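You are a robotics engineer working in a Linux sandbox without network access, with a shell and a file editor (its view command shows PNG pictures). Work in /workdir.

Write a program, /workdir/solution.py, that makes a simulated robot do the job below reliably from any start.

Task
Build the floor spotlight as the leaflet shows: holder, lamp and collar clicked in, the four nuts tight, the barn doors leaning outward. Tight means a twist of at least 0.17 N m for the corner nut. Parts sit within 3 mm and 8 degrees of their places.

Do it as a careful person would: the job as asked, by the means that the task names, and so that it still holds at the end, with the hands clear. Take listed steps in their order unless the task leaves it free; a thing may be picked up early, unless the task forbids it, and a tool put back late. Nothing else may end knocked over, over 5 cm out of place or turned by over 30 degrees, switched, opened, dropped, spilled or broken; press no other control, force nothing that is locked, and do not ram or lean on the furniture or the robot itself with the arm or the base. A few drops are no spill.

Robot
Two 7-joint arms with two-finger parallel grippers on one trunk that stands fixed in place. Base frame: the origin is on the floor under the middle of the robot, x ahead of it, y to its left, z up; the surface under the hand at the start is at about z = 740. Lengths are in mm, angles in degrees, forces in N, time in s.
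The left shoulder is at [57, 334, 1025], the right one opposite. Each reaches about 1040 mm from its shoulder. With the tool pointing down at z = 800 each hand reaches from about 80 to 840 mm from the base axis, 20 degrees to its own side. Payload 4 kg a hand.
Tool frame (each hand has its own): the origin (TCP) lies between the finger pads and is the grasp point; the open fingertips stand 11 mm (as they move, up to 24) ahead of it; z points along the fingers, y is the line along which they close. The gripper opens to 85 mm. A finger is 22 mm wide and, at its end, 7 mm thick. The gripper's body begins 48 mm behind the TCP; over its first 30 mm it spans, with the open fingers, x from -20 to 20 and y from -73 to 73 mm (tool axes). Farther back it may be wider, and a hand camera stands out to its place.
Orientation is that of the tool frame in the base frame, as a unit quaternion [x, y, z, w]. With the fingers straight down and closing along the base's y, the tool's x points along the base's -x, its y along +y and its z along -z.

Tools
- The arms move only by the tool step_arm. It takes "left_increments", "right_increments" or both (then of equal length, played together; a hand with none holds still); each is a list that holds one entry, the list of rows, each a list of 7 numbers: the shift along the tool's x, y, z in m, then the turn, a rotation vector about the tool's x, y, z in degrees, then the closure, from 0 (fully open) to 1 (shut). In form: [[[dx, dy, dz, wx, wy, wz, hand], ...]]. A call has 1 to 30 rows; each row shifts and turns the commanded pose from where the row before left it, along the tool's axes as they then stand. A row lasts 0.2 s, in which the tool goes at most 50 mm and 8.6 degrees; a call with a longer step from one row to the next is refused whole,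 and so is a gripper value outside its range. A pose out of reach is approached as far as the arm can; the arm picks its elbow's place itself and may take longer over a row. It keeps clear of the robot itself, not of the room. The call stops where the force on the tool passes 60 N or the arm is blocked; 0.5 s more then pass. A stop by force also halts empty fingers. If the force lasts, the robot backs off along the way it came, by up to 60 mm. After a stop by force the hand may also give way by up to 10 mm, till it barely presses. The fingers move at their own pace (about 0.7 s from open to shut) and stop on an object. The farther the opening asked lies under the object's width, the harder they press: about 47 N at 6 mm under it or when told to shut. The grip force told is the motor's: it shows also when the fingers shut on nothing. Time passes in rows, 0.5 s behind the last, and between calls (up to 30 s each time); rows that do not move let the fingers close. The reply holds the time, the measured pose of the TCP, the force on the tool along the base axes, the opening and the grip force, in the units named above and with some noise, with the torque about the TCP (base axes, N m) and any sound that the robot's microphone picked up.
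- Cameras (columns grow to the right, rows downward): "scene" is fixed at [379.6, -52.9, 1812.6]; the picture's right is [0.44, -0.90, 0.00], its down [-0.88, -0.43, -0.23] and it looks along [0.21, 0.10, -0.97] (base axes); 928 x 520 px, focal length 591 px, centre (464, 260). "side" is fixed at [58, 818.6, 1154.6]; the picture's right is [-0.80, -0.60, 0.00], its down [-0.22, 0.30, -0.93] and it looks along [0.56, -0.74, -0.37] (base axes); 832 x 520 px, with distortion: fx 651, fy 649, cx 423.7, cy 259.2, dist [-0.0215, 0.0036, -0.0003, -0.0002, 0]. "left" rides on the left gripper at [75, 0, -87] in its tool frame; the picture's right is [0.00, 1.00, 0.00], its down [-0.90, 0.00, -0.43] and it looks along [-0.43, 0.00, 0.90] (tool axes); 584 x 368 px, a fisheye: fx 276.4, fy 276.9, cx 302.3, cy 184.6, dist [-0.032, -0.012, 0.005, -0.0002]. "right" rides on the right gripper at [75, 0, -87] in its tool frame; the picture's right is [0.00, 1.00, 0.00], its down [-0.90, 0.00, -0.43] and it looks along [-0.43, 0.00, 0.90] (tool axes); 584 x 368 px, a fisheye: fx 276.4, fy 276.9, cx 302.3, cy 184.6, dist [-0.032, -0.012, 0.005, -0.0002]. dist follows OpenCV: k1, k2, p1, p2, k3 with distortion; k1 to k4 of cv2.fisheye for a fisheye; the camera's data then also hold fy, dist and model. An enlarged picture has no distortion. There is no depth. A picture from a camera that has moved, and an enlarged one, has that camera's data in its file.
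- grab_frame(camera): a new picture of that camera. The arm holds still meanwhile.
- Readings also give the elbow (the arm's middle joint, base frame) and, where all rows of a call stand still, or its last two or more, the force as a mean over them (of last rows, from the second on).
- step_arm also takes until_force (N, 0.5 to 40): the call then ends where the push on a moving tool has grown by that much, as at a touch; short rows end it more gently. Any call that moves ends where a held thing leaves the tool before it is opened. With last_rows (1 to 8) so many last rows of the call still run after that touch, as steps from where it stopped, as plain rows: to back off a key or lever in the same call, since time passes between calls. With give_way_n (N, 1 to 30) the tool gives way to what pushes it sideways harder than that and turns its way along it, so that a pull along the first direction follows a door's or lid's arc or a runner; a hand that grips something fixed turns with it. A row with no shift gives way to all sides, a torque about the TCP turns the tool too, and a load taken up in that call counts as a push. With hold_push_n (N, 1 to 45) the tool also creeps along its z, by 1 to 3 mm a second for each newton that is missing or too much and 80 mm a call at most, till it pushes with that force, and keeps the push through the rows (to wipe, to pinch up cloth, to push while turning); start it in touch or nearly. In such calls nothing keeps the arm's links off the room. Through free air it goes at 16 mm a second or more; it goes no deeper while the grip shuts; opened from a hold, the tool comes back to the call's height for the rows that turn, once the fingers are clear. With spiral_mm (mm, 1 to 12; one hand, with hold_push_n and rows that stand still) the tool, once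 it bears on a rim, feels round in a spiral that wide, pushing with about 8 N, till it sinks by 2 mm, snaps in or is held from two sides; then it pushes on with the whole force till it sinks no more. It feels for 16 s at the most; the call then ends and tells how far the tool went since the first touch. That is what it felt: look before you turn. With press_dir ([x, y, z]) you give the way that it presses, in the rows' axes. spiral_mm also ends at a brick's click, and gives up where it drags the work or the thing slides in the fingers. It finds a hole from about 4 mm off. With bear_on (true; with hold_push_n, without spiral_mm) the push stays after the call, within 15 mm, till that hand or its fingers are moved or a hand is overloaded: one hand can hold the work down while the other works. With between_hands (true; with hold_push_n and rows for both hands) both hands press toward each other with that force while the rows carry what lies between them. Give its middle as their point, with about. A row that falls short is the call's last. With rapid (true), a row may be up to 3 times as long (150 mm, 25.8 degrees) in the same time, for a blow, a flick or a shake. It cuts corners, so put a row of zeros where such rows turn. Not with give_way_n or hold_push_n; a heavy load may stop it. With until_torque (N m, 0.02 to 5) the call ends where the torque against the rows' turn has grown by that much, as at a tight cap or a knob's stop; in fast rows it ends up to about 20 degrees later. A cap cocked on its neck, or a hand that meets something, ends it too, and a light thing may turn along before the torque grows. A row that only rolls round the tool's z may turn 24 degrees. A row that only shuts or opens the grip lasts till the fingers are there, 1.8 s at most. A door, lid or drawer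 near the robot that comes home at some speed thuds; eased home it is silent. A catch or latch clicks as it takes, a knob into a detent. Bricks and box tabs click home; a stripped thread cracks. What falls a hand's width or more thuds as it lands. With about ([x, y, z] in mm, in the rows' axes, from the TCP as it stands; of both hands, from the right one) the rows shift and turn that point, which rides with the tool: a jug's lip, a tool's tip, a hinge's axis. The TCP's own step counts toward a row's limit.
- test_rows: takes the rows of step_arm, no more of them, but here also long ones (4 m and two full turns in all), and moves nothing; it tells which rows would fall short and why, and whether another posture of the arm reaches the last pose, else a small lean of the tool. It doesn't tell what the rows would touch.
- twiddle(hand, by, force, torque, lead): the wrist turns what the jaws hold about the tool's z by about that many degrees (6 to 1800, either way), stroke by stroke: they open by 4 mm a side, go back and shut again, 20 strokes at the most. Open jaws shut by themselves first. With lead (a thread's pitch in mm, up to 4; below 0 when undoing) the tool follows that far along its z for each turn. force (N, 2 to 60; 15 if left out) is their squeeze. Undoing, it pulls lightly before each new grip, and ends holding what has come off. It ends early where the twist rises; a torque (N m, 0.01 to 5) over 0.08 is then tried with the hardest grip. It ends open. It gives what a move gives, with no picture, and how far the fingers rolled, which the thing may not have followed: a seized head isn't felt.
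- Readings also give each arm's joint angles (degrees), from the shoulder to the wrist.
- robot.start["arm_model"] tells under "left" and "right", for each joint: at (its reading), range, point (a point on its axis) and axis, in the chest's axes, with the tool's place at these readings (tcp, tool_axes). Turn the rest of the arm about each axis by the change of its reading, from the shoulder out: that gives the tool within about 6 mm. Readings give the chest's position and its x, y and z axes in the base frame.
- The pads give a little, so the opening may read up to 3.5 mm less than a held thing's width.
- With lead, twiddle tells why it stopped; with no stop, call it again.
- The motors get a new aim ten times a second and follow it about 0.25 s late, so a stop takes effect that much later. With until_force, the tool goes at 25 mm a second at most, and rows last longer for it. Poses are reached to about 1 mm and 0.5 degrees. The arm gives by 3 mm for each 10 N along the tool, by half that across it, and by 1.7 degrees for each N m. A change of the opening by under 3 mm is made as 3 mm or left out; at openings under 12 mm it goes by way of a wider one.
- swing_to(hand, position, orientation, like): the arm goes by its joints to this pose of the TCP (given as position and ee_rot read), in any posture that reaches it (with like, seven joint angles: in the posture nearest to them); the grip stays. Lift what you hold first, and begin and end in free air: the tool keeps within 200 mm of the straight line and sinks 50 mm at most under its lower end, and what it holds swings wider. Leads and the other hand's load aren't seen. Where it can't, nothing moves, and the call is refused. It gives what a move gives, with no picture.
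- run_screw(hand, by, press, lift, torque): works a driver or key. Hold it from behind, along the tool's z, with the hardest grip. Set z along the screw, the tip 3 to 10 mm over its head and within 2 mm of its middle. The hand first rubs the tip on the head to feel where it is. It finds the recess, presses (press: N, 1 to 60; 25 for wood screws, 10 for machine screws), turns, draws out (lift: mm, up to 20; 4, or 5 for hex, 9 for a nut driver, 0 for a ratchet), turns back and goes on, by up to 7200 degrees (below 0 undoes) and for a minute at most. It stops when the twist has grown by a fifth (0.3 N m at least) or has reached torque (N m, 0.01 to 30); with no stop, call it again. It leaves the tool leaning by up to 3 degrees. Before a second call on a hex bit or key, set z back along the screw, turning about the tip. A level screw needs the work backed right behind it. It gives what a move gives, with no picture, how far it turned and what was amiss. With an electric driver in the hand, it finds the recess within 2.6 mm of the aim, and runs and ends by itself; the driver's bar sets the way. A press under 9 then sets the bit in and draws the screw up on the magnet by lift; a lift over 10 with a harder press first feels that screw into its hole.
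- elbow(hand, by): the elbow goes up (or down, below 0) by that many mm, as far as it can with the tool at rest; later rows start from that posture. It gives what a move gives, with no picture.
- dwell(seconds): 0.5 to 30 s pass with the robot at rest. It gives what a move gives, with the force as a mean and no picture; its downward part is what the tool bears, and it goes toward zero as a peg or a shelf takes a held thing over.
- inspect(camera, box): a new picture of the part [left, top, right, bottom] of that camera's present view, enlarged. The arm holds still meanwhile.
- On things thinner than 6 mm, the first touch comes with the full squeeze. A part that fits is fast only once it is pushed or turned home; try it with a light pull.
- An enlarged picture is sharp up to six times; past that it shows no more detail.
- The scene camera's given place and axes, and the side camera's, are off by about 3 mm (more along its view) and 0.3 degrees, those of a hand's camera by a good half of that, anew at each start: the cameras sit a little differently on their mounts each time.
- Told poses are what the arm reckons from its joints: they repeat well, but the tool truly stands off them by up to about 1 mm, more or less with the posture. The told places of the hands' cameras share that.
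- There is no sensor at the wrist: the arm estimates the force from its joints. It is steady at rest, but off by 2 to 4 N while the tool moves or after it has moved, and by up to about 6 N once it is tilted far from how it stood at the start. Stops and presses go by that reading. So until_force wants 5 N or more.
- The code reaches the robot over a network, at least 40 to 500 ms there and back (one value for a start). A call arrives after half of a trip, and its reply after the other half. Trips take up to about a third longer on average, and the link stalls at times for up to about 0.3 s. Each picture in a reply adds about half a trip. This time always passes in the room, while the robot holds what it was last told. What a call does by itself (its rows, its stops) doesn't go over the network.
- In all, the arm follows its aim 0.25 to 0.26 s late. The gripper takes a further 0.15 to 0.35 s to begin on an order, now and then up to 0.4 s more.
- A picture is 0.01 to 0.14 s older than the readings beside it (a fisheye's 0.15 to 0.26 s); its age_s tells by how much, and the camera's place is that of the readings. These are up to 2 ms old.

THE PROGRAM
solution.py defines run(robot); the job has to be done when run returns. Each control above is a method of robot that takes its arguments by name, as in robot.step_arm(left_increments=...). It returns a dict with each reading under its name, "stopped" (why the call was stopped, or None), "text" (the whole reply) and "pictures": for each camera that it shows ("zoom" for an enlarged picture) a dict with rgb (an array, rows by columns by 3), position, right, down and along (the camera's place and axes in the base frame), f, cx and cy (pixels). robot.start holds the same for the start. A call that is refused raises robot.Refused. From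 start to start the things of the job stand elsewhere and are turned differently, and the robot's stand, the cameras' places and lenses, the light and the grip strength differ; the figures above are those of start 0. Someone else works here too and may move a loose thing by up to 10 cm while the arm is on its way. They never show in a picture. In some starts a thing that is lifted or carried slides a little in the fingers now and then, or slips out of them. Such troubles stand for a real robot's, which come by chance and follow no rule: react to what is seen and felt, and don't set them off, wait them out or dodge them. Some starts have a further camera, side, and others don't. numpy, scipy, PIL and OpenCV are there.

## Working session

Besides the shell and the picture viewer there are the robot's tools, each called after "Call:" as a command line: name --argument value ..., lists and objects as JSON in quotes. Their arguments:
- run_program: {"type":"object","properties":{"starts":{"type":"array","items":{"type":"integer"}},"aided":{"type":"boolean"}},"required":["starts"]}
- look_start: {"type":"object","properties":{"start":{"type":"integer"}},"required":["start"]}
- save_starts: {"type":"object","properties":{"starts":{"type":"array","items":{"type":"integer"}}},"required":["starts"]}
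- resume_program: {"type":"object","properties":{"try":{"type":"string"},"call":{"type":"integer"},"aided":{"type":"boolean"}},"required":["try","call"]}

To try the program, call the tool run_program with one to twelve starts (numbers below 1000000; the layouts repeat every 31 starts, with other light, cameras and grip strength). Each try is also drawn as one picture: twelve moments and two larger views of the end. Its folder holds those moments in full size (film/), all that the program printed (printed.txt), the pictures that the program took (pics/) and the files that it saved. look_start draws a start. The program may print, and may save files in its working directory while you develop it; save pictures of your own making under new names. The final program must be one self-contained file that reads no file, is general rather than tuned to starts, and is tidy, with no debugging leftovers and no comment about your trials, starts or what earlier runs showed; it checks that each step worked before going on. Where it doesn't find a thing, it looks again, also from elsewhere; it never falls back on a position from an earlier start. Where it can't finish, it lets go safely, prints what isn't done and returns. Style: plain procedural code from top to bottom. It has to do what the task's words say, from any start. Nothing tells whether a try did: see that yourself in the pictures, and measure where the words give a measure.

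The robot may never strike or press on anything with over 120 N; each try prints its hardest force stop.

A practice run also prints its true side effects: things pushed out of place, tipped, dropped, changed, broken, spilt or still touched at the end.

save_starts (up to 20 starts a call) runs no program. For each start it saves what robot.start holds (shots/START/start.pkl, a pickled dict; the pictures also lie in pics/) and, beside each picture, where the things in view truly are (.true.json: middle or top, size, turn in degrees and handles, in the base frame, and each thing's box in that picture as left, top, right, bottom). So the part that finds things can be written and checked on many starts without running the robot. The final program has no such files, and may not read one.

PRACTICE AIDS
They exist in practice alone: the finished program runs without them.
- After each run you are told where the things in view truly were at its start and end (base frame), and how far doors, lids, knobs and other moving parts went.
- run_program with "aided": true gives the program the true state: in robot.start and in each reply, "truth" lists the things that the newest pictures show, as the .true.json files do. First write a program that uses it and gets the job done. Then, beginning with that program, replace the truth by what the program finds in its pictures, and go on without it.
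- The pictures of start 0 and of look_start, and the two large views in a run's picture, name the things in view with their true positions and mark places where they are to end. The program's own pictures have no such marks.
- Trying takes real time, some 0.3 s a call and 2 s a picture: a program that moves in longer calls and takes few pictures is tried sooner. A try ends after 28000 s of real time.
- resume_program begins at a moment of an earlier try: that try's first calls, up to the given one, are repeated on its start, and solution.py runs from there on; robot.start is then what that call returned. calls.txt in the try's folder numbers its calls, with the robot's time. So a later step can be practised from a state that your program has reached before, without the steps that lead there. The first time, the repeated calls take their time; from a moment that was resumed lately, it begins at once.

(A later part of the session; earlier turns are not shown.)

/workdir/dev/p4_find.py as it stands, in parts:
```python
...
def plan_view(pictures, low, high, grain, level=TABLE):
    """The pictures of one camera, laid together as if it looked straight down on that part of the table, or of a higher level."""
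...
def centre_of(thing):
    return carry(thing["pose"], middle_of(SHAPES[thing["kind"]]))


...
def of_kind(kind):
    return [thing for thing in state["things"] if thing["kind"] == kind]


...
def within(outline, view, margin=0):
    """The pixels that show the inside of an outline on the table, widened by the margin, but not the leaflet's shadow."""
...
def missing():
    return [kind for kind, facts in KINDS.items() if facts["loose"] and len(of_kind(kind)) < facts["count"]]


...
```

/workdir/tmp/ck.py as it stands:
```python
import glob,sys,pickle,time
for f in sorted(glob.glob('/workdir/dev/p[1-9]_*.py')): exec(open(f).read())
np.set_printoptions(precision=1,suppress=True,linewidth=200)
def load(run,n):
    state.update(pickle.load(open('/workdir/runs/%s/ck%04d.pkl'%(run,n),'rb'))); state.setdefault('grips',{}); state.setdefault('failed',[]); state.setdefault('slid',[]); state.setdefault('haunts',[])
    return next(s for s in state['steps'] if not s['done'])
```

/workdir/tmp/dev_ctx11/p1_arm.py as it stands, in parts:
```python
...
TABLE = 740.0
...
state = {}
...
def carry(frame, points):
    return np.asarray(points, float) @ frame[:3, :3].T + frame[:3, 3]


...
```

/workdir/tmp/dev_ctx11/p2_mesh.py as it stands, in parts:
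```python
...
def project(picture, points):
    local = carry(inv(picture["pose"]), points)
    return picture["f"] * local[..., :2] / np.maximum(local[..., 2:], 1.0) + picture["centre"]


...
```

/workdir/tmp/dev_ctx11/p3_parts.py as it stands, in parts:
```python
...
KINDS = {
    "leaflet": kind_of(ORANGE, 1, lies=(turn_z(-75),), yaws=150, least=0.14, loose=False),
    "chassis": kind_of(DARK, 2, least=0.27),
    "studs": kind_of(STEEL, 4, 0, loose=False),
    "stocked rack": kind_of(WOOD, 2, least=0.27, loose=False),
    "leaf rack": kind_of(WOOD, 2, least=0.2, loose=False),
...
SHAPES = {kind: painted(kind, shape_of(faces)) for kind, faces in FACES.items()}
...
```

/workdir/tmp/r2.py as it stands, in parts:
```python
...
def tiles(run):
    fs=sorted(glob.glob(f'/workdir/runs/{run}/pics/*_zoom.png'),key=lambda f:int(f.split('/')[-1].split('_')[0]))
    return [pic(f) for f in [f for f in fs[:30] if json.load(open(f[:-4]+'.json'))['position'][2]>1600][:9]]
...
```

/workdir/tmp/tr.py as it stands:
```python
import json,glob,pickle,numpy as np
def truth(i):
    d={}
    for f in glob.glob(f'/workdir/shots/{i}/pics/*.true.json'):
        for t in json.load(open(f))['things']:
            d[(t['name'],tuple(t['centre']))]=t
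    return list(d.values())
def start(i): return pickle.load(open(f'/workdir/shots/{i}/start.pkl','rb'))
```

```bash
cd /workdir && export OMP_NUM_THREADS=1 OPENBLAS_NUM_THREADS=1; K=3 python3 tmp/st2.py 042/258:88 042/252:139 042/255:353 042/273:500 2>&1 | cut -c1-150
```

```text
042/258:88 ['holder']
    True 0.62 holder 0.39/0.73@573,132,786 t0 0.39/0.72@573,132,786 t0 0.38/0.72@573,132,786 t0
    True 0.62 holder 0.48/0.72@573,132,786 t0 0.46/0.70@573,132,786 t0 0.46/0.70@573,132,786 t0
    True 0.62 holder 0.36/0.72@573,132,786 t0 0.35/0.70@573,132,786 t0 0.35/0.69@573,132,786 t0
    False 0.53 holder 0.39/0.73@573,132,786 t0 0.39/0.72@573,132,786 t0 0.38/0.72@573,132,786 t0
    False 0.53 holder 0.48/0.72@573,132,786 t0 0.46/0.70@573,132,786 t0 0.46/0.70@573,132,786 t0
    False 0.53 holder 0.36/0.72@573,132,786 t0 0.35/0.70@573,132,786 t0 0.35/0.69@573,132,786 t0
    True 0.4 holder 0.39/0.73@573,132,786 t0 0.39/0.72@573,132,786 t0 0.38/0.72@573,132,786 t0
    True 0.4 holder 0.48/0.72@573,132,786 t0 0.46/0.70@573,132,786 t0 0.46/0.70@573,132,786 t0
  -> [('holder', array([573.2, 132.8, 786.7]), 0)] 12s
042/252:139 ['holder']
    True 0.62 holder 0.33/0.70@496,277,786 t0 0.33/0.70@496,277,786 t0 0.33/0.69@495,276,786 t0
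    True 0.62 holder 0.39/0.70@496,277,786 t0 0.39/0.70@496,277,785 t0 0.37/0.67@496,277,786 t0
    True 0.62 holder 0.31/0.70@496,277,786 t0 0.31/0.70@496,277,786 t0 0.30/0.67@496,277,786 t0
    False 0.53 holder 0.33/0.70@496,277,786 t0 0.33/0.68@496,277,786 t0 0.33/0.70@496,277,786 t0
    False 0.53 holder 0.39/0.70@496,277,786 t0 0.39/0.70@496,277,785 t0 0.38/0.67@496,277,786 t0
    False 0.53 holder 0.31/0.70@496,277,786 t0 0.31/0.70@496,277,786 t0 0.30/0.67@496,277,786 t0
    True 0.4 holder 0.33/0.70@496,277,786 t0 0.33/0.70@496,277,786 t0 0.33/0.69@495,276,786 t0
    True 0.4 holder 0.39/0.70@496,277,786 t0 0.39/0.70@496,277,785 t0 0.37/0.67@496,277,786 t0
    True 0.4 holder 0.31/0.70@496,277,786 t0 0.31/0.70@496,277,786 t0 0.30/0.67@496,277,786 t0
  -> [] 14s
042/255:353 ['reflector']
    True 0.62 reflector 0.11/0.12@873,-129,760 t59 0.09/0.09@871,-129,765 t67 0.05/0.06@852,-139,755 t0
    True 0.62 reflector 0.06/0.09@867,-132,769 t59 0.03/0.05@866,-132,765 t67
    True 0.62 reflector 0.08/0.08@878,-183,754 t0 0.07/0.08@874,-173,755 t0 0.07/0.08@879,-183,754 t179
    False 0.53 reflector 0.26/0.28@876,-126,771 t83 0.18/0.19@879,-132,776 t99 0.13/0.15@874,-121,779 t96
    False 0.53 reflector 0.09/0.14@871,-152,765 t45 0.09/0.16@886,-177,765 t27 0.09/0.14@858,-157,776 t124
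    False 0.53 reflector 0.24/0.25@879,-198,763 t56 0.24/0.28@885,-180,766 t81 0.23/0.24@878,-193,763 t56
    True 0.4 reflector 0.11/0.12@873,-129,760 t59 0.09/0.09@871,-129,765 t67 0.05/0.06@852,-139,755 t0
    True 0.4 reflector 0.06/0.09@867,-132,769 t59 0.03/0.05@866,-132,765 t67
    True 0.4 reflector 0.08/0.08@878,-183,754 t0 0.07/0.08@874,-173,755 t0 0.07/0.08@879,-183,754 t179
  -> [] 9s
042/273:500 ['filter', 'lens', 'reflector']
    True 0.62 lens 0.26/0.26@548,-14,761 t0 0.21/0.40@583,-56,763 t10 0.20/0.43@585,-56,776 t2
    True 0.62 reflector 0.38/0.40@599,-5,758 t179 0.34/0.36@600,-5,757 t0 0.29/0.30@549,-21,757 t1
    True 0.62 lens 0.16/0.18@549,-17,782 t0 0.16/0.16@585,-5,776 t179 0.15/0.16@584,-5,771 t0
    True 0.62 reflector 0.21/0.21@513,-7,753 t0 0.21/0.21@548,0,764 t169 0.20/0.20@551,-17,758 t3
    True 0.62 lens 0.24/0.48@585,-56,776 t0 0.23/0.38@584,-58,770 t0 0.22/0.43@585,-56,776 t2
    True 0.62 reflector 0.24/0.26@551,-17,753 t0 0.23/0.25@551,-17,757 t3 0.20/0.22@555,-33,843 t179
    False 0.53 lens 0.26/0.42@579,-54,772 t50 0.26/0.26@548,-14,761 t0 0.25/0.44@580,-55,766 t42
    False 0.53 reflector 0.38/0.40@599,-5,758 t179 0.34/0.36@600,-5,757 t0 0.33/0.55@584,-59,766 t15
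    False 0.53 lens 0.20/0.23@561,-7,768 t161 0.17/0.18@572,-2,801 t65 0.17/0.18@563,0,769 t64
    False 0.53 reflector 0.34/0.35@555,2,770 t109 0.32/0.33@548,0,831 t98 0.31/0.54@585,-60,767 t15
    False 0.53 lens 0.29/0.44@590,-61,776 t45 0.25/0.43@584,-60,774 t37 0.25/0.43@589,-53,770 t40
    False 0.53 reflector 0.37/0.59@586,-56,767 t3 0.33/0.54@585,-60,767 t15 0.32/0.49@578,-54,770 t43
    True 0.4 lens 0.26/0.26@548,-14,761 t0 0.21/0.40@583,-56,763 t10 0.20/0.43@585,-56,776 t2
    True 0.4 reflector 0.38/0.40@599,-5,758 t179 0.34/0.36@600,-5,757 t0 0.29/0.30@549,-21,757 t1
    True 0.4 lens 0.16/0.18@549,-17,782 t0 0.16/0.16@585,-5,776 t179 0.15/0.16@584,-5,771 t0
    True 0.4 reflector 0.21/0.21@513,-7,753 t0 0.21/0.21@548,0,764 t169 0.20/0.20@551,-17,758 t3
    True 0.4 lens 0.24/0.48@585,-56,776 t0 0.23/0.38@584,-58,770 t0 0.22/0.43@585,-56,776 t2
    True 0.4 reflector 0.24/0.26@551,-17,753 t0 0.23/0.25@551,-17,757 t3 0.20/0.22@555,-33,843 t179
  -> [] 36s
```

View /workdir/tmp/m.png

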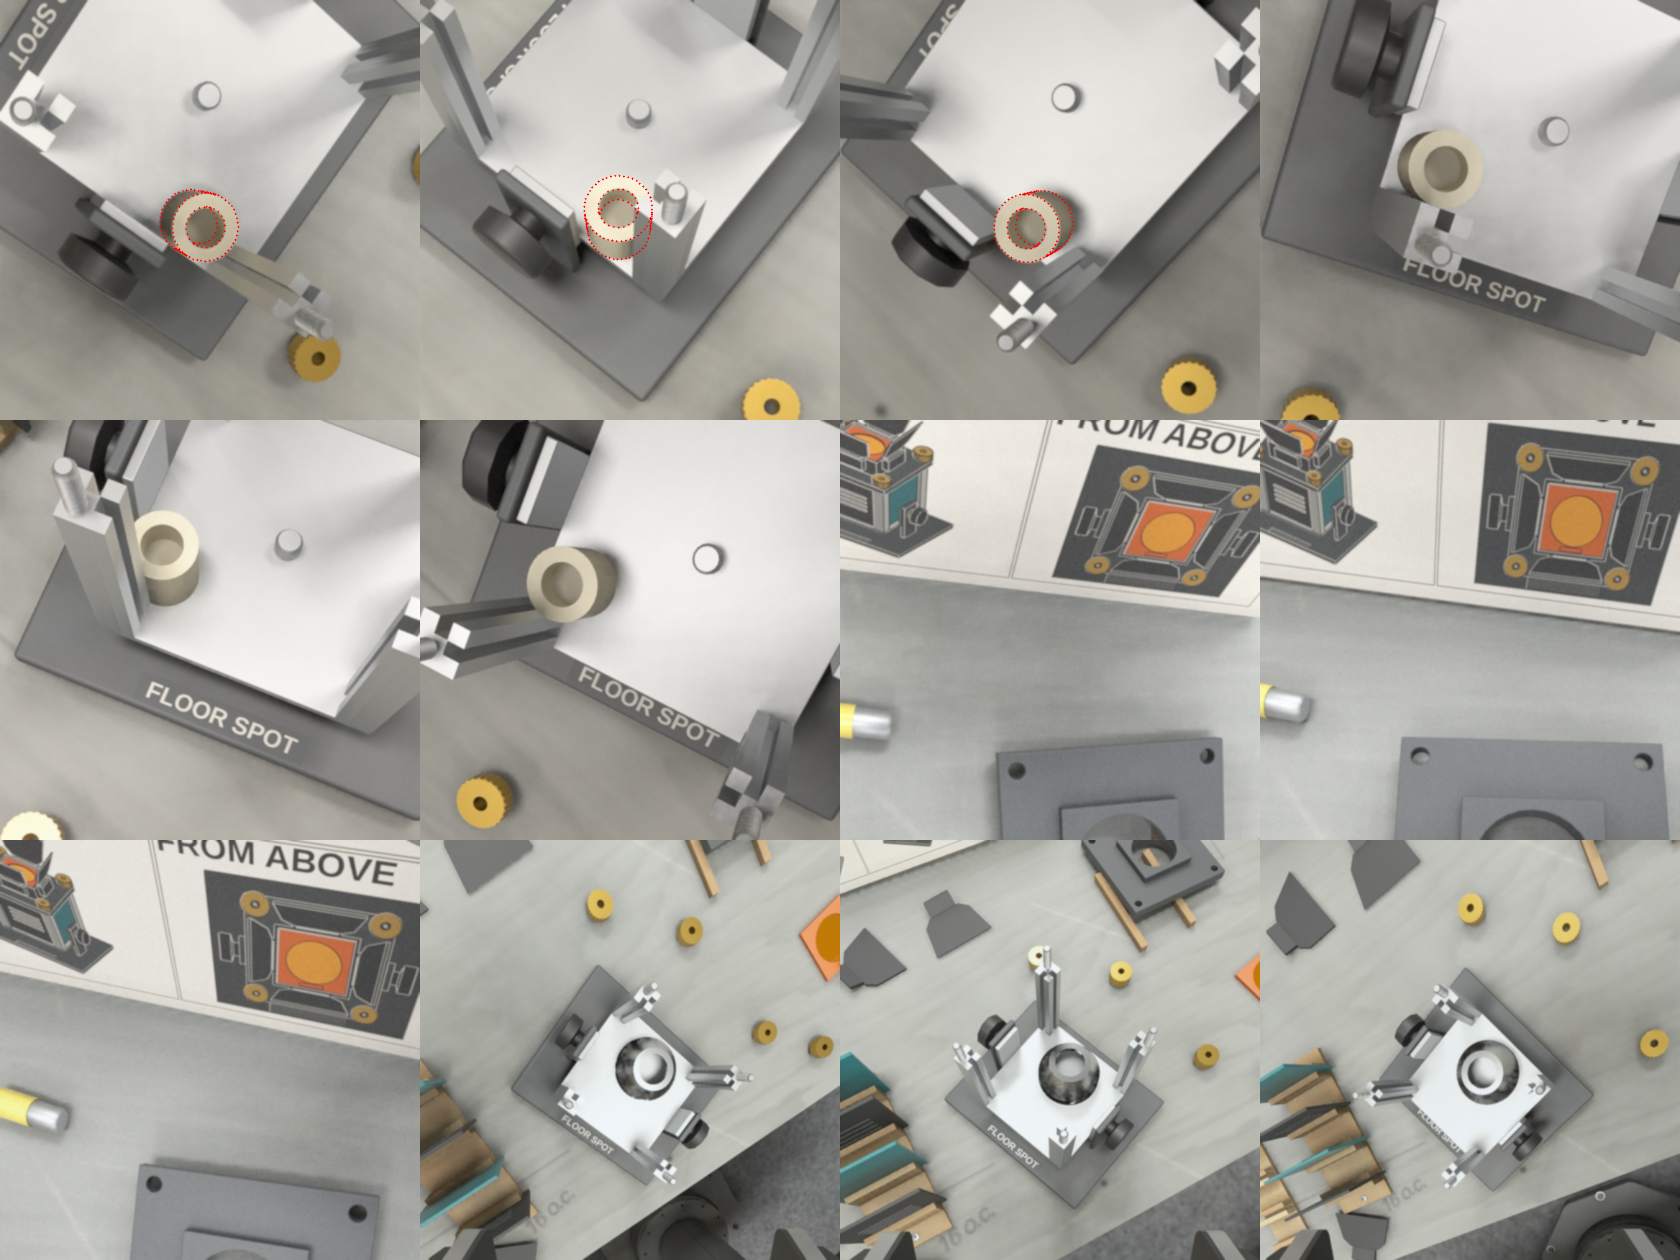

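```bash
cd /workdir && cat dev/p5_plan.py
```

```text
# ---------------------------------------------------------------- the hand and the room it needs

def tip_of(width):
    """How far the fingertips stand ahead of the TCP."""
    return float(np.interp(width, (0, 12, 25, 40, 60, 85), (24.1, 24.4, 24.1, 22.8, 19.3, 11.3)))


def opening_for(width):
    return float(np.clip(width + 8, 13, 85))


def hand_boxes(narrow, wide):
    """Low and high corners of boxes that hold the +y half of the hand at any opening from narrow to wide."""
    tip, near, far = tip_of(narrow), narrow / 2, wide / 2
    return np.float32([((-11, near, tip - 37.5), (11, far + 7.5, tip)),
                       ((-8, near + 3, tip - 40), (8, far + 13.5, tip - 7)),
                       ((-15, near - 4, tip - 58), (15, far + 32, tip - 35)),
                       ((-22, -20, -105), (22, max(65, far + 33), tip - 49)),
                       ((-42, -20, -150), (42, 42, -76)),
                       ((30, -20, -120), (106, 20, -74)),
                       ((-61, -20, -110), (-37, 24, -64)),
                       ((-55, -20, -360), (55, 55, -128)),
                       ((0, -20, -205), (92, 42, -128))])


def hand_points(boxes, counts):
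    """A lattice of points in each box of both halves of the hand."""
    points = np.vstack([np.stack(np.meshgrid(*np.linspace(low, high, counts).T), -1).reshape(-1, 3) for low, high in boxes])
    return np.vstack([points, points * (1, -1, 1)])


def room(pose, boxes, points):
    """The gap (mm, 25 at most) between the points and the hand at the pose, or on its way there along its z."""
    local = (points - np.float32(pose[:3, 3])) @ np.float32(pose[:3, :3])
    x, y, z = local[(local[:, 2] < boxes[:, 1, 2].max() + 25) & (local[:, 2] > -380) & (np.abs(local[:, 1]) < 100)].T
    low, high, y = boxes[:, 0, :, None], boxes[:, 1, :, None], np.abs(y)
    outside = np.maximum(np.maximum(low[:, 0] - x, x - high[:, 0]), np.maximum(low[:, 1] - y, y - high[:, 1]))
    return float(np.maximum(outside, z - high[:, 2]).min(initial=25))


def surface(kind):
    return np.vstack([SHAPES[kind]["points"], SHAPES[kind]["skin"]])


def all_points(without):
    return np.vstack([np.empty((0, 3))] + [carry(thing["pose"], surface(thing["kind"])) for thing in state["things"]
                                           if not any(thing is other for other in without)])


def obstacles(near, without=()):
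    """Points on the known things: all of those near the point, and a share of those farther off."""
    points = all_points(without)
    distance, share = norm(points - near), np.arange(len(points))
    return np.float32(points[(distance < 60) | (distance < 130) & (share % 3 == 0) | (points[:, 2] > TABLE + 35) & (share % 9 == 0)])


def inland(places):
    """How far each of the places lies within the table's edges."""
    return np.array([cv2.pointPolygonTest(state["table"], (float(place[0]), float(place[1])), True) for place in places])


def arm_room(hand, pose, points):
    """The gap between the points and the forearm."""
    elbow = elbow_for(hand, pose)
    forearm = pose[:3, 3] - WRIST_TO_TCP * pose[:3, 2] - elbow
    part = np.clip((points - elbow) @ forearm / (forearm @ forearm), 0, 1)
    return norm(points - elbow - part[:, None] * forearm).min(initial=200) - 65


# ---------------------------------------------------------------- ways to grip each part

def both_ends(low, high, dips):
    return [((0, 0, high), Y, -Z, dips), ((0, 0, low), Y, Z, dips)]


PANEL_PINCHES = [((x, 0, 79), Y, -Z, (12, 18)) for x in (-24, 0, 24)] \
    + [((side * 42.3, 0, 45), Y, -side * X, (18,)) for side in (-1, 1)] + [((0, 0, 39.5), Z, Y, (0.9,))]

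# A pinch: a point, the line along which the fingers close, the way in, and how far past the point the pads may dip.
PINCHES = {
    "holder": both_ends(0, 24, (9, 14, 20)) + [((0, 0, 12), Y, X, (6, 11))],
    "reflector": both_ends(21.5, 30, (8, 12, 17)) + [((0, 0, 26), Y, X, (10,))],
    "ring": both_ends(3.8, 20, (9, 13, 18)) + [((0, 0, 12), Y, X, (10,))],
    "lens": both_ends(7, 19, (7, 10.5, 16)) + [((0, 0, 13), Y, X, (10,))],
    "nut": both_ends(4, 14, (7.4, 10, 13)) + [((0, 0, 9), Y, X, (6, 10))],
    "lamp": both_ends(0, 38, (12, 17)) + [((0, 0, z), Y, X, (3.5, 5.8)) for z in (-1, 30)]
    + [((0, y, 21.5), Z, X, (4.5,)) for y in (-6, -3, 0, 3, 6)],
    "louvred panel": PANEL_PINCHES,
    "plain panel": PANEL_PINCHES,
    "mount": [((0, 0, 13.7), Y, -Z, (5.1,))],
    "collar": both_ends(8, 24.6, (9, 15)) + [((side * 36, 0, 24.6), Y, -Z, (10,)) for side in (-1, 1)] + [((0, 0, 14), Y, X, (10,))],
    "filter": [((0, -25.5, 24), across, -Z, (10, 15)) for across in (X, Y)]
    + [((0, 4, 2), X, way * Z, (1.3, 5)) for way in (-1, 1)],
    "leaf": [((0, 0.8, -11), X, way * BLADE_NORMAL, (1.8, 2.8, 4.2, 5.6, 9)) for way in (-1, 1)]
    + [((0, 0.8, -15.7), across, Z, (12,)) for across in (X, Y)]
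    + [((x, 9.5, 12.5), CHORD, way * CHORD_NORMAL, (2.2, 4.5, 8)) for x in (-12, 0, 12) for way in (-1, 1)]
    + [(BLADE * along, X, way * BLADE_NORMAL, (2.5, 5, 9)) for along in (8, 15, 22, 29, 40) for way in (-1, 1)]
    + [(BLADE * 44.6 + X * x, BLADE_NORMAL, -BLADE, (14, 22)) for x in (-20, 0, 20)]
    + [(BLADE * 29 + X * side * 31, BLADE_NORMAL, -side * X, (14, 22)) for side in (-1, 1)],
}


def grip_at(kind, tip):
    """The grip that results with the middle of the fingertips at that frame of the part, or None."""
    points = carry(inv(tip), surface(kind))
    inside = np.minimum(11 - np.abs(points[:, 0]), np.minimum(-points[:, 2], points[:, 2] + 37.5))
    points, inside = points[inside > 0], inside[inside > 0]
    if not len(points):
        return None
    low, high = points[:, 1].min(), points[:, 1].max()
    centres, spreads, edgewise = [], [], kind == "leaf" and high - low > 36
    for face in (low, high):
        weights = np.clip(inside / 2.5, 0, 1) * (np.abs(points[:, 1] - face) < 0.45)
        centres.append(np.average(points, 0, weights))
        spreads.append(np.sqrt((weights @ norm(points - centres[-1]) ** 2 / weights.sum() + 0.5) * weights.max()))
        if weights.max() < 0.36 or edgewise and centres[-1][2] > -2.2:
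            return None
    width, skew = high - low, norm((centres[0] - centres[1])[::2])
    frame = tip @ shift(0, (low + high) / 2, -tip_of(width))
    slant = 0.3 if kind == "leaf" and not edgewise else 0.17
    if not 2 < width < 82.5 or skew > 2 + slant * width or room(frame, hand_boxes(width + 1.2, opening_for(width)), surface(kind)) < 0.4:
        return None
    lever = norm(carry(tip, np.mean(centres, 0)) - SHAPES[kind]["skin"].mean(0))
    return {"frame": frame, "width": width, "cost": (2 + lever / 10) / min(spreads) + 8 * skew / (width + 5) + 0.4 * (width > 78) + 3 * edgewise}


def pinch_tips(kind):
    """Groups of like frames for the fingertips: at the part's pinches, and close above the table that a flat part lies on."""
    for point, across, inward, dips in PINCHES[kind]:
        pinch = shift(*point)
        pinch[:3, :3] = np.c_[np.cross(across, inward), across, inward]
        for lean in (0, 8, -8, 17, -17, 30, -30, 45, -45, 60, -60):
            for dip in dips:
                yield [pinch @ shift(aside, 0, dip - 11 * abs(np.sin(np.radians(lean)))) @ turn_y(lean) for aside in (0, 3, -3, 6, -6)]
    for lie in KINDS[kind]["lies"] if kind in ("leaf", "lamp") else ():
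        for yaw in range(0, 180, 10):
            for lean in (0, 20, -20, 35, -35, 48, -48, 58, -58):
                floor = inv(resting(kind, lie)) @ turn_z(yaw) @ shift(z=TABLE + 0.5 + 11 * abs(np.sin(np.radians(lean))))
                yield [floor @ shift(aside) @ DOWN @ turn_y(lean) for aside in range(-54, 55, 2)]


def grips_of(kind):
    """All the grips on a part: the tool's frame in the part's frame, the width, and a cost for a weak hold."""
    if kind not in state["grips"]:
        groups = [[grip for grip in (grip_at(kind, tip) for tip in tips) if grip] for tips in pinch_tips(kind)]
        grips = [min(group, key=lambda grip: round(grip["cost"], 1)) for group in groups if group]
        state["grips"][kind] = grips + [{**grip, "frame": grip["frame"] @ turn_z(180)} for grip in grips]
    return state["grips"][kind]


def vary_grips(kind):
    """Adds grips that lie a little off the known ones, for a part in a tight place."""
    grips = grips_of(kind)
    chance = np.random.default_rng(len(grips))
    tips = [grip["frame"] @ shift(*chance.normal((0, 0, tip_of(grip["width"])), (4, 0, 2))) @ turn(chance.normal(0, (4, 8, 6)))
            for grip in chance.choice(grips, 1500)]
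    grips += [{**grip, "cost": grip["cost"] + 2} for grip in (grip_at(kind, tip) for tip in tips) if grip]


def likes(kind):
    """The turns that leave a part looking the same."""
    return np.array([turn_z(yaw) for yaw in range(0, 360, 15)] if KINDS[kind]["round"] else symmetries(kind))


def boxes_for(grip):
    return hand_boxes(grip["width"], opening_for(grip["width"]))


def over_table(tools, grip):
    """How far the hand stays above the table at each of the poses."""
    boxes, up = boxes_for(grip), tools[..., 2, None, :3] * (1, 0, 1) - np.abs(tools[..., 2, None, :3]) * Y
    return np.minimum(boxes[:, 0] * up, boxes[:, 1] * up).sum(-1).min(-1) + tools[..., 2, 3] - TABLE


def efforts(hand, tools, grip, rise):
    """What it costs the arm to grip at each of the poses and to lift by rise; infinite where it cannot."""
    leans, costs = np.degrees(np.arccos(np.clip(-tools[..., 2, 2], -1, 1))), np.full(tools.shape[:-2], np.inf)
    reach = norm(tools[..., :3, 3] - WRIST_TO_TCP * tools[..., :3, 2] - state["shoulder"][hand])
    fits = (leans < 95) & (reach < UPPER_ARM + FOREARM) & (over_table(tools, grip) > -0.3)
    if fits.any():
        poses = np.array([tools[fits], tools[fits] @ shift(z=-30), shift(z=rise) @ tools[fits]])
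        costs[fits] = strain(hand, poses).max(0) + (leans[fits] / 50) ** 2
    return costs


def failures(frame):
    """How often a grip like this one has been in vain in the present step."""
    return sum(rows_between(frame, other @ like, 4) < 2 for other in state["failed"] for like in (np.eye(4), turn_z(180)))


def ways_to_hold(kind, poses, grips, without, rise, hands=HANDS):
    """For each hand and grip that can hold the part at one of the poses and lift it by rise, the best way, cheapest first."""
    poses, ways = np.array(poses), []
    points = obstacles(carry(poses[0], middle_of(SHAPES[kind])), without)
    tall = points[points[:, 2] > TABLE + 60]
    for index, grip in enumerate(grips):
        tools, gaps = poses @ grip["frame"], {}
        for hand in hands:
            costs, best = efforts(hand, tools, grip, rise) + 2 * failures(grip["frame"]), {"cost": np.inf}
            for at in np.argsort(costs):
                if costs[at] >= best["cost"] - 0.2:
                    break
                if at not in gaps:
                    gaps[at] = 25
                    for height in np.linspace(0, rise, 2 + int(rise // 25)) if tools[at, 2, 2] > -0.9995 else (0,):
                        if gaps[at] > 0.8:
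                            gaps[at] = min(gaps[at], room(shift(z=height) @ tools[at], boxes_for(grip), points))
                if gaps[at] > 0.8 and costs[at] + 3 / gaps[at] < best["cost"] and arm_room(hand, tools[at], tall) > 0:
                    best = {"cost": costs[at] + 3 / gaps[at], "hand": hand, "grip": grip, "index": index, "pose": poses[at], "gap": gaps[at]}
            ways += [best] if best["cost"] < np.inf else []
    return sorted(ways, key=price)


def price(way):
    return way["cost"] + way["grip"]["cost"]


# ---------------------------------------------------------------- getting a part from one grip into another

def other_than(hand):
    return HANDS[hand == "left"]


def hands_apart(first, second):
    """The gap between two hands with these grips on one part."""
    boxes = boxes_for(first), boxes_for(second)
    points = np.float32(np.vstack([hand_points(boxes[0][:3], 5), hand_points(boxes[0][3:], 4)]))
    relative = inv(first["frame"]) @ second["frame"]
    return min(room(relative, boxes[1][:2], points), room(relative, boxes[1][2:], points) - 8)


MEETING_TURNS = np.array([placed(turn(vector), (0, 0, 0)) for vector in Rotation.random(1500, 1).as_rotvec(degrees=True)])


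def meeting_spots():
    """Places in the air between the arms, well within the table's edges and away from the chassis, each with a cost."""
    spots, kept = np.array([(x, y) for x in range(420, 700, 20) for y in range(-300, 301, 20)], float), []
    costs = norm(spots - (470, 0)) / 150 + np.maximum(130 - inland(spots), 0) / 25 \
        + np.maximum(240 - norm(spots - state["chassis"]["pose"][:2, 3]), 0) / 60
    for at in np.argsort(costs):
        if len(kept) < 3 and (norm(spots[kept] - spots[at]) > 90).all():
            kept.append(at)
    return [(np.append(spots[at], height), costs[at] - costs.min() + extra) for at in kept for height, extra in ((900, 0), (990, 0.5))]


def meeting(kind, spots, giver, given, taken):
    """The cost and the pose of a part in the air at which both hands can have it in their grips."""
    taker, best = other_than(giver), (np.inf, None)
    for spot, extra, points in spots:
        if extra >= best[0]:
            continue
        poses = shift(*spot) @ MEETING_TURNS @ shift(*-middle_of(SHAPES[kind]))
        tools = {giver: poses @ given["frame"], taker: poses @ taken["frame"]}
        costs = extra + sum(np.maximum(strain(hand, tools[hand]), strain(hand, tools[hand] @ shift(z=-80)))
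                            + np.where(tools[hand][:, 2, 2] < 0.1, 0.5 * (1 + SIDE[hand] * tools[hand][:, 1, 2]), np.inf) for hand in HANDS)
        costs[tools["right"][:, 1, 2] - tools["left"][:, 1, 2] < 0.8] = np.inf
        for at in np.argsort(costs)[:6]:
            if costs[at] < best[0] and all(room(pose, hand_boxes(0, 85), points) > 20 and arm_room(hand, pose, points) > 20
                                           for hand in HANDS for pose in (tools[hand][at], tools[hand][at] @ shift(z=-80))):
                best = costs[at], poses[at]
    return best


def varied(ways, most):
    """The cheapest ways that differ from each other."""
    kept = []
    for way in ways:
        if len(kept) < most and all(way["hand"] != other["hand"] or rows_between(way["grip"]["frame"], other["grip"]["frame"], 4) > 2.4 for other in kept):
            kept.append(way)
    return kept


def handover(thing, firsts, seconds):
    """The cheapest passing of a part from one of the first ways to hold it to one of the second."""
    kind = thing["kind"]
    pairs = [(price(first) + price(second), first, second, like)
             for first in firsts for second in seconds if first["hand"] != second["hand"] for like in likes(kind)[::2 if KINDS[kind]["round"] else 1]]
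    best, tries, spots = {"cost": np.inf}, 0, [(spot, extra, obstacles(spot, [thing])) for spot, extra in meeting_spots()]
    for cost, first, second, like in sorted(pairs, key=lambda pair: pair[0]):
        taken = {**second["grip"], "frame": like @ second["grip"]["frame"]}
        if cost + 1 >= best["cost"] or tries > 60:
            break
        if angle_between(first["grip"]["frame"][:3, 2], taken["frame"][:3, 2]) > 55 and (gap := hands_apart(first["grip"], taken)) > 3:
            tries += 1
            strained, pose = meeting(kind, spots, first["hand"], first["grip"], taken)
            if cost + strained + 6 / gap < best["cost"]:
                best = {"cost": cost + strained + 6 / gap, "first": first, "taken": taken, "meeting": pose}
    return best


# A place to set a part down on is planned this far above the table; the rest of the way is felt.
SHY = 3.0


def free_spots(kind, without):
    """Places on the table with room for the part and a hand, the roomiest first."""
    spots = [(x, y) for x in range(300, 800, 20) for y in range(-400, 700, 20)]
    spaces = np.minimum(cKDTree(all_points(without)[::4, :2]).query(spots)[0], inland(spots)) - radius_of(SHAPES[kind])
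    return [(spots[at], spaces[at]) for at in np.argsort(-spaces) if spaces[at] > 12]


def relay(thing, firsts, seconds):
    """The cheapest way to set the part down where one of the second ways to hold it can take it up again.
    If need be, it is let go a little above the table, the fingertips being on that."""
    kind, options, best = thing["kind"], [], {"cost": np.inf}
    lies = np.array([[resting(kind, turn_z(yaw) @ lie) @ like for like in likes(kind)]
                     for lie in KINDS[kind]["lies"] for yaw in np.arange(0, KINDS[kind]["yaws"] or 1, 30)])
    spots = free_spots(kind, [thing])[:240:3]
    if not spots or not seconds or "panel" in kind:
        return best
    poses = np.array([shift(*spot) @ lies for spot, _ in spots])
    after = np.min([efforts(way["hand"], poses @ way["grip"]["frame"], way["grip"], 40) + price(way) for way in seconds], 0)
    after = after.min(2, keepdims=True) + np.array([15 / min(space, 70) for _, space in spots])[:, None, None]
    for first in firsts[:6]:
        drops, held = np.clip(-over_table(poses @ first["grip"]["frame"], first["grip"]), SHY, 16), poses.copy()
        held[..., 2, 3] += drops
        costs = efforts(first["hand"], held @ first["grip"]["frame"], first["grip"], 40) + after + (drops > SHY + 0.3) * (3 + drops / 5)
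        options += [(costs[at].min() + price(first), first, held[at][costs[at] < costs[at].min() + 0.7])
                    for at in np.argsort(costs.min((1, 2)))[:8] if costs[at].min() < np.inf]
    for cost, first, places in sorted(options, key=lambda option: option[0]):
        if cost + 0.5 >= best["cost"]:
            break
        for way in ways_to_hold(kind, places, [first["grip"]], [thing], 40, [first["hand"]]):
            gap = next((again["gap"] for second in seconds for again in
                        ways_to_hold(kind, resting(kind, way["pose"]) @ likes(kind), [second["grip"]], [thing], 40, [second["hand"]])), 0)
            if gap and cost + 3 / way["gap"] + 3 / gap < best["cost"]:
                best = {"cost": cost + 3 / way["gap"] + 3 / gap, "first": first, "down": way}
    return best


def route(thing, firsts, lasts):
    """How to get the part from one of the first ways to hold it into one of the last: straight, by way of the table,
    from hand to hand, or by up to three such changes."""
    kind, ends = thing["kind"], {(way["hand"], way["index"]): way for way in lasts}
    routes = [{"cost": price(way) + price(ends[key]), "first": way, "last": ends[key]}
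              for way in firsts if (key := (way["hand"], way["index"])) in ends] + [{"cost": np.inf}]
    firsts, seconds = varied(firsts, 24), varied(lasts, 24)
    for extra, planner in ((3, relay), (5, handover), (8, relay), (10, handover), (20, handover)):
        if firsts and lasts and min(option["cost"] for option in routes) > extra + 3:
            seconds = go_betweens(thing, seconds) if extra in (8, 20) else seconds
            option = planner(thing, firsts, seconds)
            routes.append({**option, "cost": option["cost"] + extra + 2 * thing.get(planner.__name__, 0)})
    return min(routes, key=lambda option: option["cost"])


def go_betweens(thing, lasts):
    """Ways to hold the part from which the other hand can take it in one of the last ways, with some for each way that it may lie."""
    kind = thing["kind"]
    ways = [{"hand": hand, "grip": grip, "cost": 0} for grip in sorted(grips_of(kind), key=lambda grip: grip["cost"])
            for hand in {other_than(way["hand"]) for way in lasts}]
    chosen = varied(ways, 60)
    for lie in KINDS[kind]["lies"]:
        lying = resting(kind, lie)
        chosen += varied([way for way in ways if over_table(lying @ way["grip"]["frame"], way["grip"]) > -0.3], 8)
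    onward = [(way, handover(thing, [way], [last for last in lasts if last["hand"] != way["hand"]][:6])["cost"]) for way in chosen]
    return sorted([{**way, "cost": cost - way["grip"]["cost"]} for way, cost in onward if cost < np.inf], key=price)


# ---------------------------------------------------------------- sliding a part to where it can be gripped

def relief_of(points, corner):
    """A map, one cell to the mm from that corner on, of how high the things with these points stand, their rims left out."""
    relief = np.zeros((700, 700))
    np.maximum.at(relief, tuple(np.int32(points[:, :2] - corner).clip(0, 699).T), points[:, 2])
    return ndimage.grey_erosion(ndimage.grey_dilation(relief, 9), 12)


def slides(thing):
    """Shifts along the table that take the thing to where it lies freer and in easier reach, with their costs, cheapest first.
    After shifts that were in vain, longer ones in other directions are preferred."""
    body, others, corner = carry(thing["pose"], SHAPES[thing["kind"]]["points"][::4]), all_points([thing]), centre_of(thing)[:2] - 350
    lengths, options, tree, relief = np.arange(4, 260, 4), [], cKDTree(others[:, :2]), relief_of(others, corner)
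    for yaw in range(0, 360, 10):
        shifts = lengths[:, None] * turn_z(yaw)[:3, 0]
        places, bodies = centre_of(thing) + shifts, (body + shifts[:, None])[..., :2]
        crowding = 35 - np.minimum(tree.query(bodies, distance_upper_bound=35)[0], 35)
        clashes = (relief[tuple(np.int32(bodies - corner).T)].T > body[:, 2] + 2.5).sum(1)
        awkward = np.min([np.abs(norm((places - state["shoulder"][hand])[:, :2]) - 520) for hand in HANDS], 0)
        costs = np.cumsum(np.minimum(clashes / 8, 1)) + crowding.mean(1) / 4 + crowding.max(1) / 15 + lengths / 80
        costs += np.maximum(awkward - 130, 0) / 30 + np.interp(inland(places), (20, 35, 80), (30, 2, 0))
        costs += 2 * sum(angle_between(shifts[0], earlier) < 25 for earlier in state["slid"])
        costs[:6] = np.inf
        costs += np.maximum(20 * len(state["slid"]) - lengths, 0) / 25
        options.append((costs.min(), shifts[costs.argmin()]))
    return sorted(options, key=lambda option: option[0])


def touches(thing):
    """Openings, costs and poses with which both fingertips rest on the thing, near its middle."""
    body, middle = carry(thing["pose"], surface(thing["kind"])), carry(thing["pose"], SHAPES[thing["kind"]]["skin"].mean(0))
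    leaning = np.array([DOWN @ turn_y(lean) @ shift(9 * np.sign(lean)) for lean in (0, 20, -20, 35, -35, 48, 60)])
    for yaw in range(0, 360, 30):
        for offset in (0, 10, -10):
            spot = shift(*middle[:2]) @ turn_z(yaw) @ shift(offset)
            along, across, heights = carry(inv(spot), body).T
            for width in (12, 30, 46):
                low, high = sorted(heights[(np.abs(along) < 11) & (np.abs(side * across - width / 2 - 3) < 5)].max(initial=0) for side in (-1, 1))
                if high - low < 20 < low:
                    yield width, (high - low + abs(offset)) / 8 + (width - 12) / 12, shift(z=high) @ spot @ leaning @ shift(z=-tip_of(width))


def slide_for(thing):
    """The cheapest way to make one of the shifts with the fingertips pressed on the thing."""
    best, stances = {"cost": np.inf}, list(touches(thing))
    for cost, move_by in slides(thing)[:12]:
        stroke = np.array([shift(*offset) for offset in np.linspace(0, move_by, 3 + int(norm(move_by) / 15))])
        points = np.vstack([obstacles(centre_of(thing) + move_by * part, [thing]) for part in (0, 0.6)])
        options = [(cost + extra + effort, hand, width, start) for width, extra, starts in stances for hand in HANDS if cost + extra < best["cost"]
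                   for start, effort in zip(starts, efforts(hand, stroke[[0, -1], None] @ shift(z=2) @ starts, {"width": width}, 40).max(0))]
        for total, hand, width, start in sorted(options, key=lambda option: option[0]):
            path = stroke @ start
            path[4:, 2, 3] -= over_table(start, {"width": width}) - 2
            if total < best["cost"] and all(room(pose, hand_boxes(width, width), points) > 1.5 and arm_room(hand, pose, points) > 0 for pose in path):
                grip = {"frame": inv(thing["pose"]) @ start, "width": width}
                best = {"cost": total, "first": {"hand": hand, "pose": thing["pose"], "grip": grip}, "slide": move_by}
    return best
```

```bash
cd /workdir && export OMP_NUM_THREADS=1 OPENBLAS_NUM_THREADS=1; cp -r dev tmp/dev_ctx12; cat tmp/ed.py; K=3 python3 tmp/st2.py 042/255:314 042/255:301 2>&1 | cut -c1-150; grep -n "missing\|^STEP" runs/042_start273/log.txt | head -3; python3 - <<'E'
exec(open('/workdir/tmp/ck.py').read())
import os
for n in sorted(int(f[2:6]) for f in os.listdir('/workdir/runs/042_start273') if f.startswith('ck'))[:40:4]:
    load('042_start273',n); print(n,missing())
E
```

```text
def edit(p, *pairs):
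    p='/workdir/dev/'+p; s=open(p).read()
    for a,b in pairs:
        assert s.count(a)==1,(p,a,s.count(a))
        s=s.replace(a,b)
    open(p,'w').write(s)
def swap(p, start, end, new):
    p='/workdir/dev/'+p; s=open(p).read(); i=s.index(start); j=s.index(end,i+1) if end else len(s); open(p,'w').write(s[:i]+new+s[j:])
042/255:314 ['reflector']
    True 0.62 reflector 0.38/0.74@592,-30,788 t0 0.38/0.73@592,-30,789 t0 0.38/0.72@592,-31,787 t0
    True 0.62 reflector 0.39/0.74@592,-30,788 t0 0.38/0.74@592,-30,788 t0 0.37/0.71@592,-30,788 t0
    True 0.62 reflector 0.34/0.71@592,-30,788 t0 0.33/0.71@592,-30,788 t0 0.33/0.71@592,-30,788 t0
    False 0.53 reflector 0.38/0.74@592,-30,788 t0 0.38/0.73@592,-30,789 t0 0.38/0.72@592,-31,787 t0
    False 0.53 reflector 0.39/0.74@592,-30,788 t0 0.38/0.74@592,-30,788 t0 0.38/0.72@592,-30,788 t0
    False 0.53 reflector 0.38/0.39@531,-84,766 t84 0.34/0.71@592,-30,788 t0 0.33/0.71@592,-30,788 t0
    True 0.4 reflector 0.38/0.74@592,-30,788 t0 0.38/0.73@592,-30,789 t0 0.38/0.72@592,-31,787 t0
    True 0.4 reflector 0.39/0.74@592,-30,788 t0 0.38/0.74@592,-30,788 t0 0.37/0.71@592,-30,788 t0
    True 0.4 reflector 0.34/0.71@592,-30,788 t0 0.33/0.71@592,-30,788 t0 0.33/0.71@592,-30,788 t0
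  -> [] 21s
042/255:301 ['reflector']
    True 0.62 reflector 0.16/0.18@544,30,909 t10 0.16/0.18@548,-31,861 t0 0.16/0.18@548,-31,857 t13
    True 0.62 reflector 0.18/0.25@594,-29,931 t0 0.18/0.21@591,-35,943 t0 0.18/0.22@593,-44,915 t0
    True 0.62 reflector 0.16/0.20@561,-40,891 t174 0.16/0.20@561,-40,890 t174 0.16/0.20@561,-40,891 t173
    False 0.53 reflector 0.28/0.31@537,28,919 t82 0.25/0.27@568,32,855 t92 0.24/0.26@574,31,877 t87
    False 0.53 reflector 0.25/0.28@622,-8,888 t92 0.24/0.25@629,-61,940 t98 0.24/0.26@565,-54,911 t83
    False 0.53 reflector 0.24/0.26@507,-28,887 t95 0.22/0.24@580,-1,872 t74 0.22/0.24@582,0,885 t94
    True 0.4 reflector 0.16/0.18@544,30,909 t10 0.16/0.18@548,-31,861 t0 0.16/0.18@548,-31,857 t13
    True 0.4 reflector 0.18/0.25@594,-29,931 t0 0.18/0.21@591,-35,943 t0 0.18/0.22@593,-44,915 t0
    True 0.4 reflector 0.16/0.20@561,-40,891 t174 0.16/0.20@561,-40,890 t174 0.16/0.20@561,-40,891 t173
  -> [] 19s
5:STEP 0 holder #29
36:STEP 0 holder #114
44:STEP 0 holder #132
29 ['filter', 'lens', 'reflector', 'lamp', 'holder', 'nut']
149 ['filter', 'lens', 'nut']
205 ['filter', 'lens']
239 ['filter', 'lens']
267 ['filter', 'lens']
296 ['filter', 'lens']
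352 ['filter', 'lens']
386 ['filter', 'lens']
421 ['filter', 'lens']
458 ['filter', 'lens']
```

View /workdir/tmp/m.png

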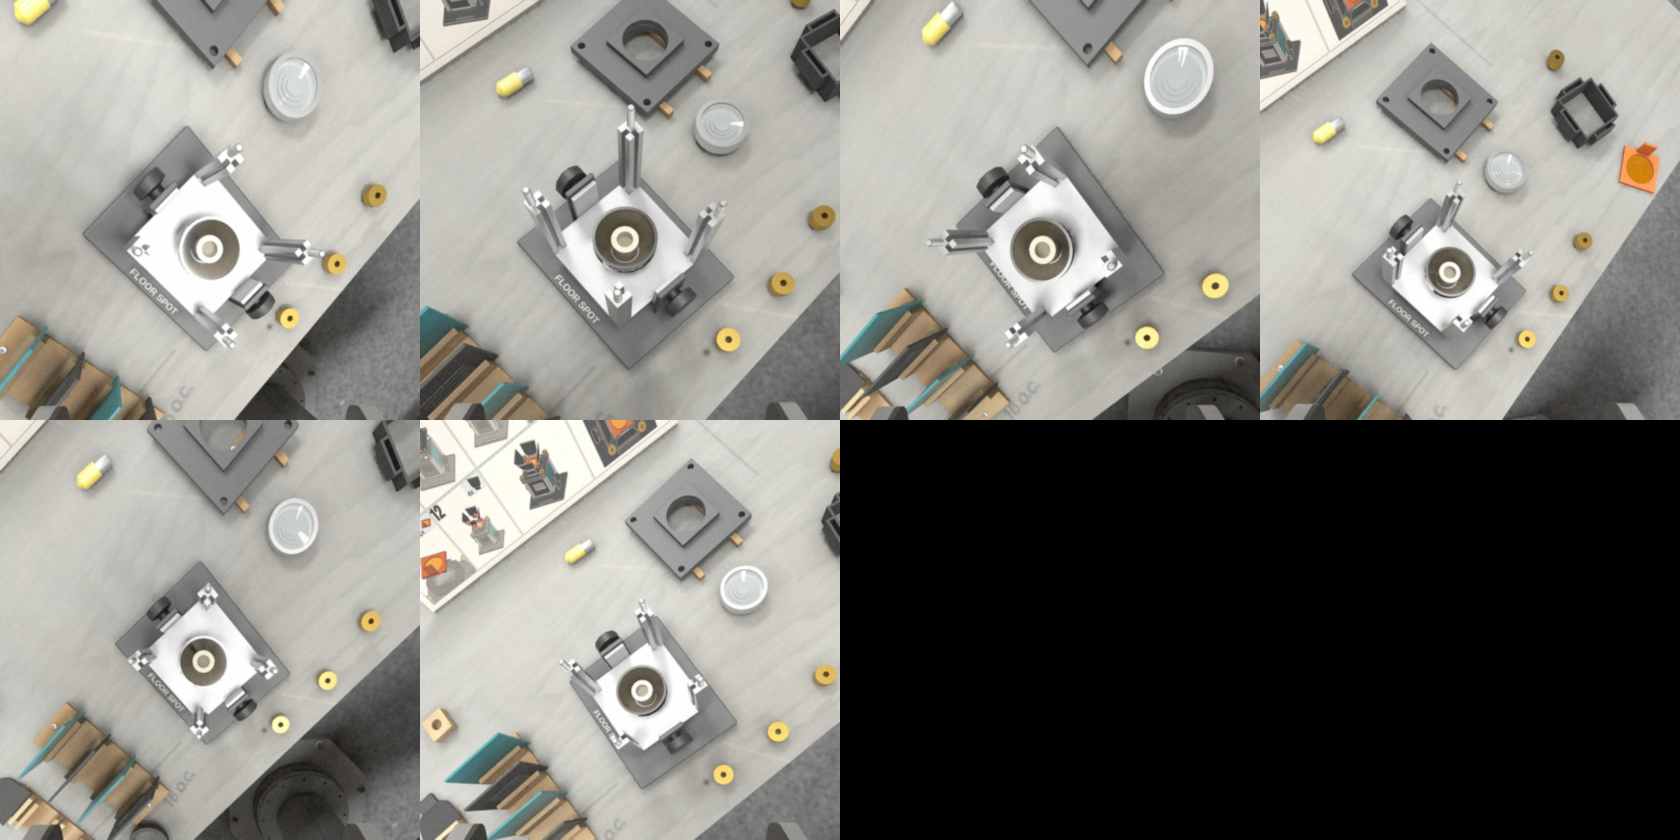

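```bash
cd /workdir && export OMP_NUM_THREADS=1 OPENBLAS_NUM_THREADS=1; cat tmp/r3.py | head -50; python3 - <<'E'
exec(open('/workdir/tmp/ck.py').read())
import os
for run in sorted(os.listdir('/workdir/runs')):
    if run[:3] in ('036','037','038','042'):
        n=min(int(f[2:6]) for f in os.listdir('/workdir/runs/'+run) if f.startswith('ck'))
        load(run,n)
        if missing(): print(run,n,[(k,KINDS[k]['count']-len(of_kind(k))) for k in missing()])
E
```

```text
import sys; runs=sys.argv[1:]; __name__='x'
exec(open('/workdir/tmp/r2.py').read()); exec(open('/workdir/tmp/tr.py').read())
for run in runs:
    try: ps=tiles(run); assert len(ps)==9
    except Exception: continue
    t0=time.time(); state.clear(); state.update(things=[],refuted=[],haunts=[]); read_table(ps,plan_view(ps,(-50,-750),(1100,1150),1.5))
    n=int(run.split('start')[1]); pickle.dump(state['things'],open('/workdir/tmp/sur_%s.pkl'%run,'wb'))
    print(run[:3],n,'L%d'%(n%31),'missing',[k for k,f in KINDS.items() if k!='stocked rack' and len(of_kind(k))<f['count']],'%.0fs'%(time.time()-t0),flush=True)
036_start171 29 [('ring', 1), ('leaf', 1)]
037_start203 29 [('leaf', 1)]
038_start227 28 [('filter', 1)]
042_start273 29 [('filter', 1), ('lens', 1), ('reflector', 1), ('lamp', 1), ('holder', 1), ('nut', 1)]
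```

```bash
cd /workdir && export OMP_NUM_THREADS=1 OPENBLAS_NUM_THREADS=1; cat > tmp/r5.py <<'E'
import sys; runs=sys.argv[1:]; __name__='x'
exec(open('/workdir/tmp/r2.py').read()); exec(open('/workdir/tmp/ck.py').read())
import os
ims=[]
for run in runs:
    ps=tiles(run); load(run,min(int(f[2:6]) for f in os.listdir('/workdir/runs/'+run) if f.startswith('ck')))
    v=plan_view(ps,(-50,-750),(1100,1150),1.5); im=np.ascontiguousarray(np.clip(v['image'][...,::-1],0,255).astype(np.uint8))
    cv2.polylines(im,[np.int32(project(v,np.c_[state['table'],[TABLE]*4]))],True,(0,255,0),1)
    m=within(state['table'],v); im[~m]=im[~m]*0.7
    for t in state['things']:
        sh=SHAPES[t['kind']]
        for u in project(v,carry(t['pose'],sh['points'][::5])): cv2.circle(im,(int(u[0]),int(u[1])),0,(0,0,255),-1)
        u=project(v,centre_of(t)[None])[0]; cv2.putText(im,t['kind'],(int(u[0]),int(u[1])),0,0.4,(255,0,0))
    ims.append(np.rot90(im))
cv2.imwrite('/workdir/tmp/m.png',np.vstack(ims))
E
python3 tmp/r5.py 042_start273
```

```text
(no output)
```

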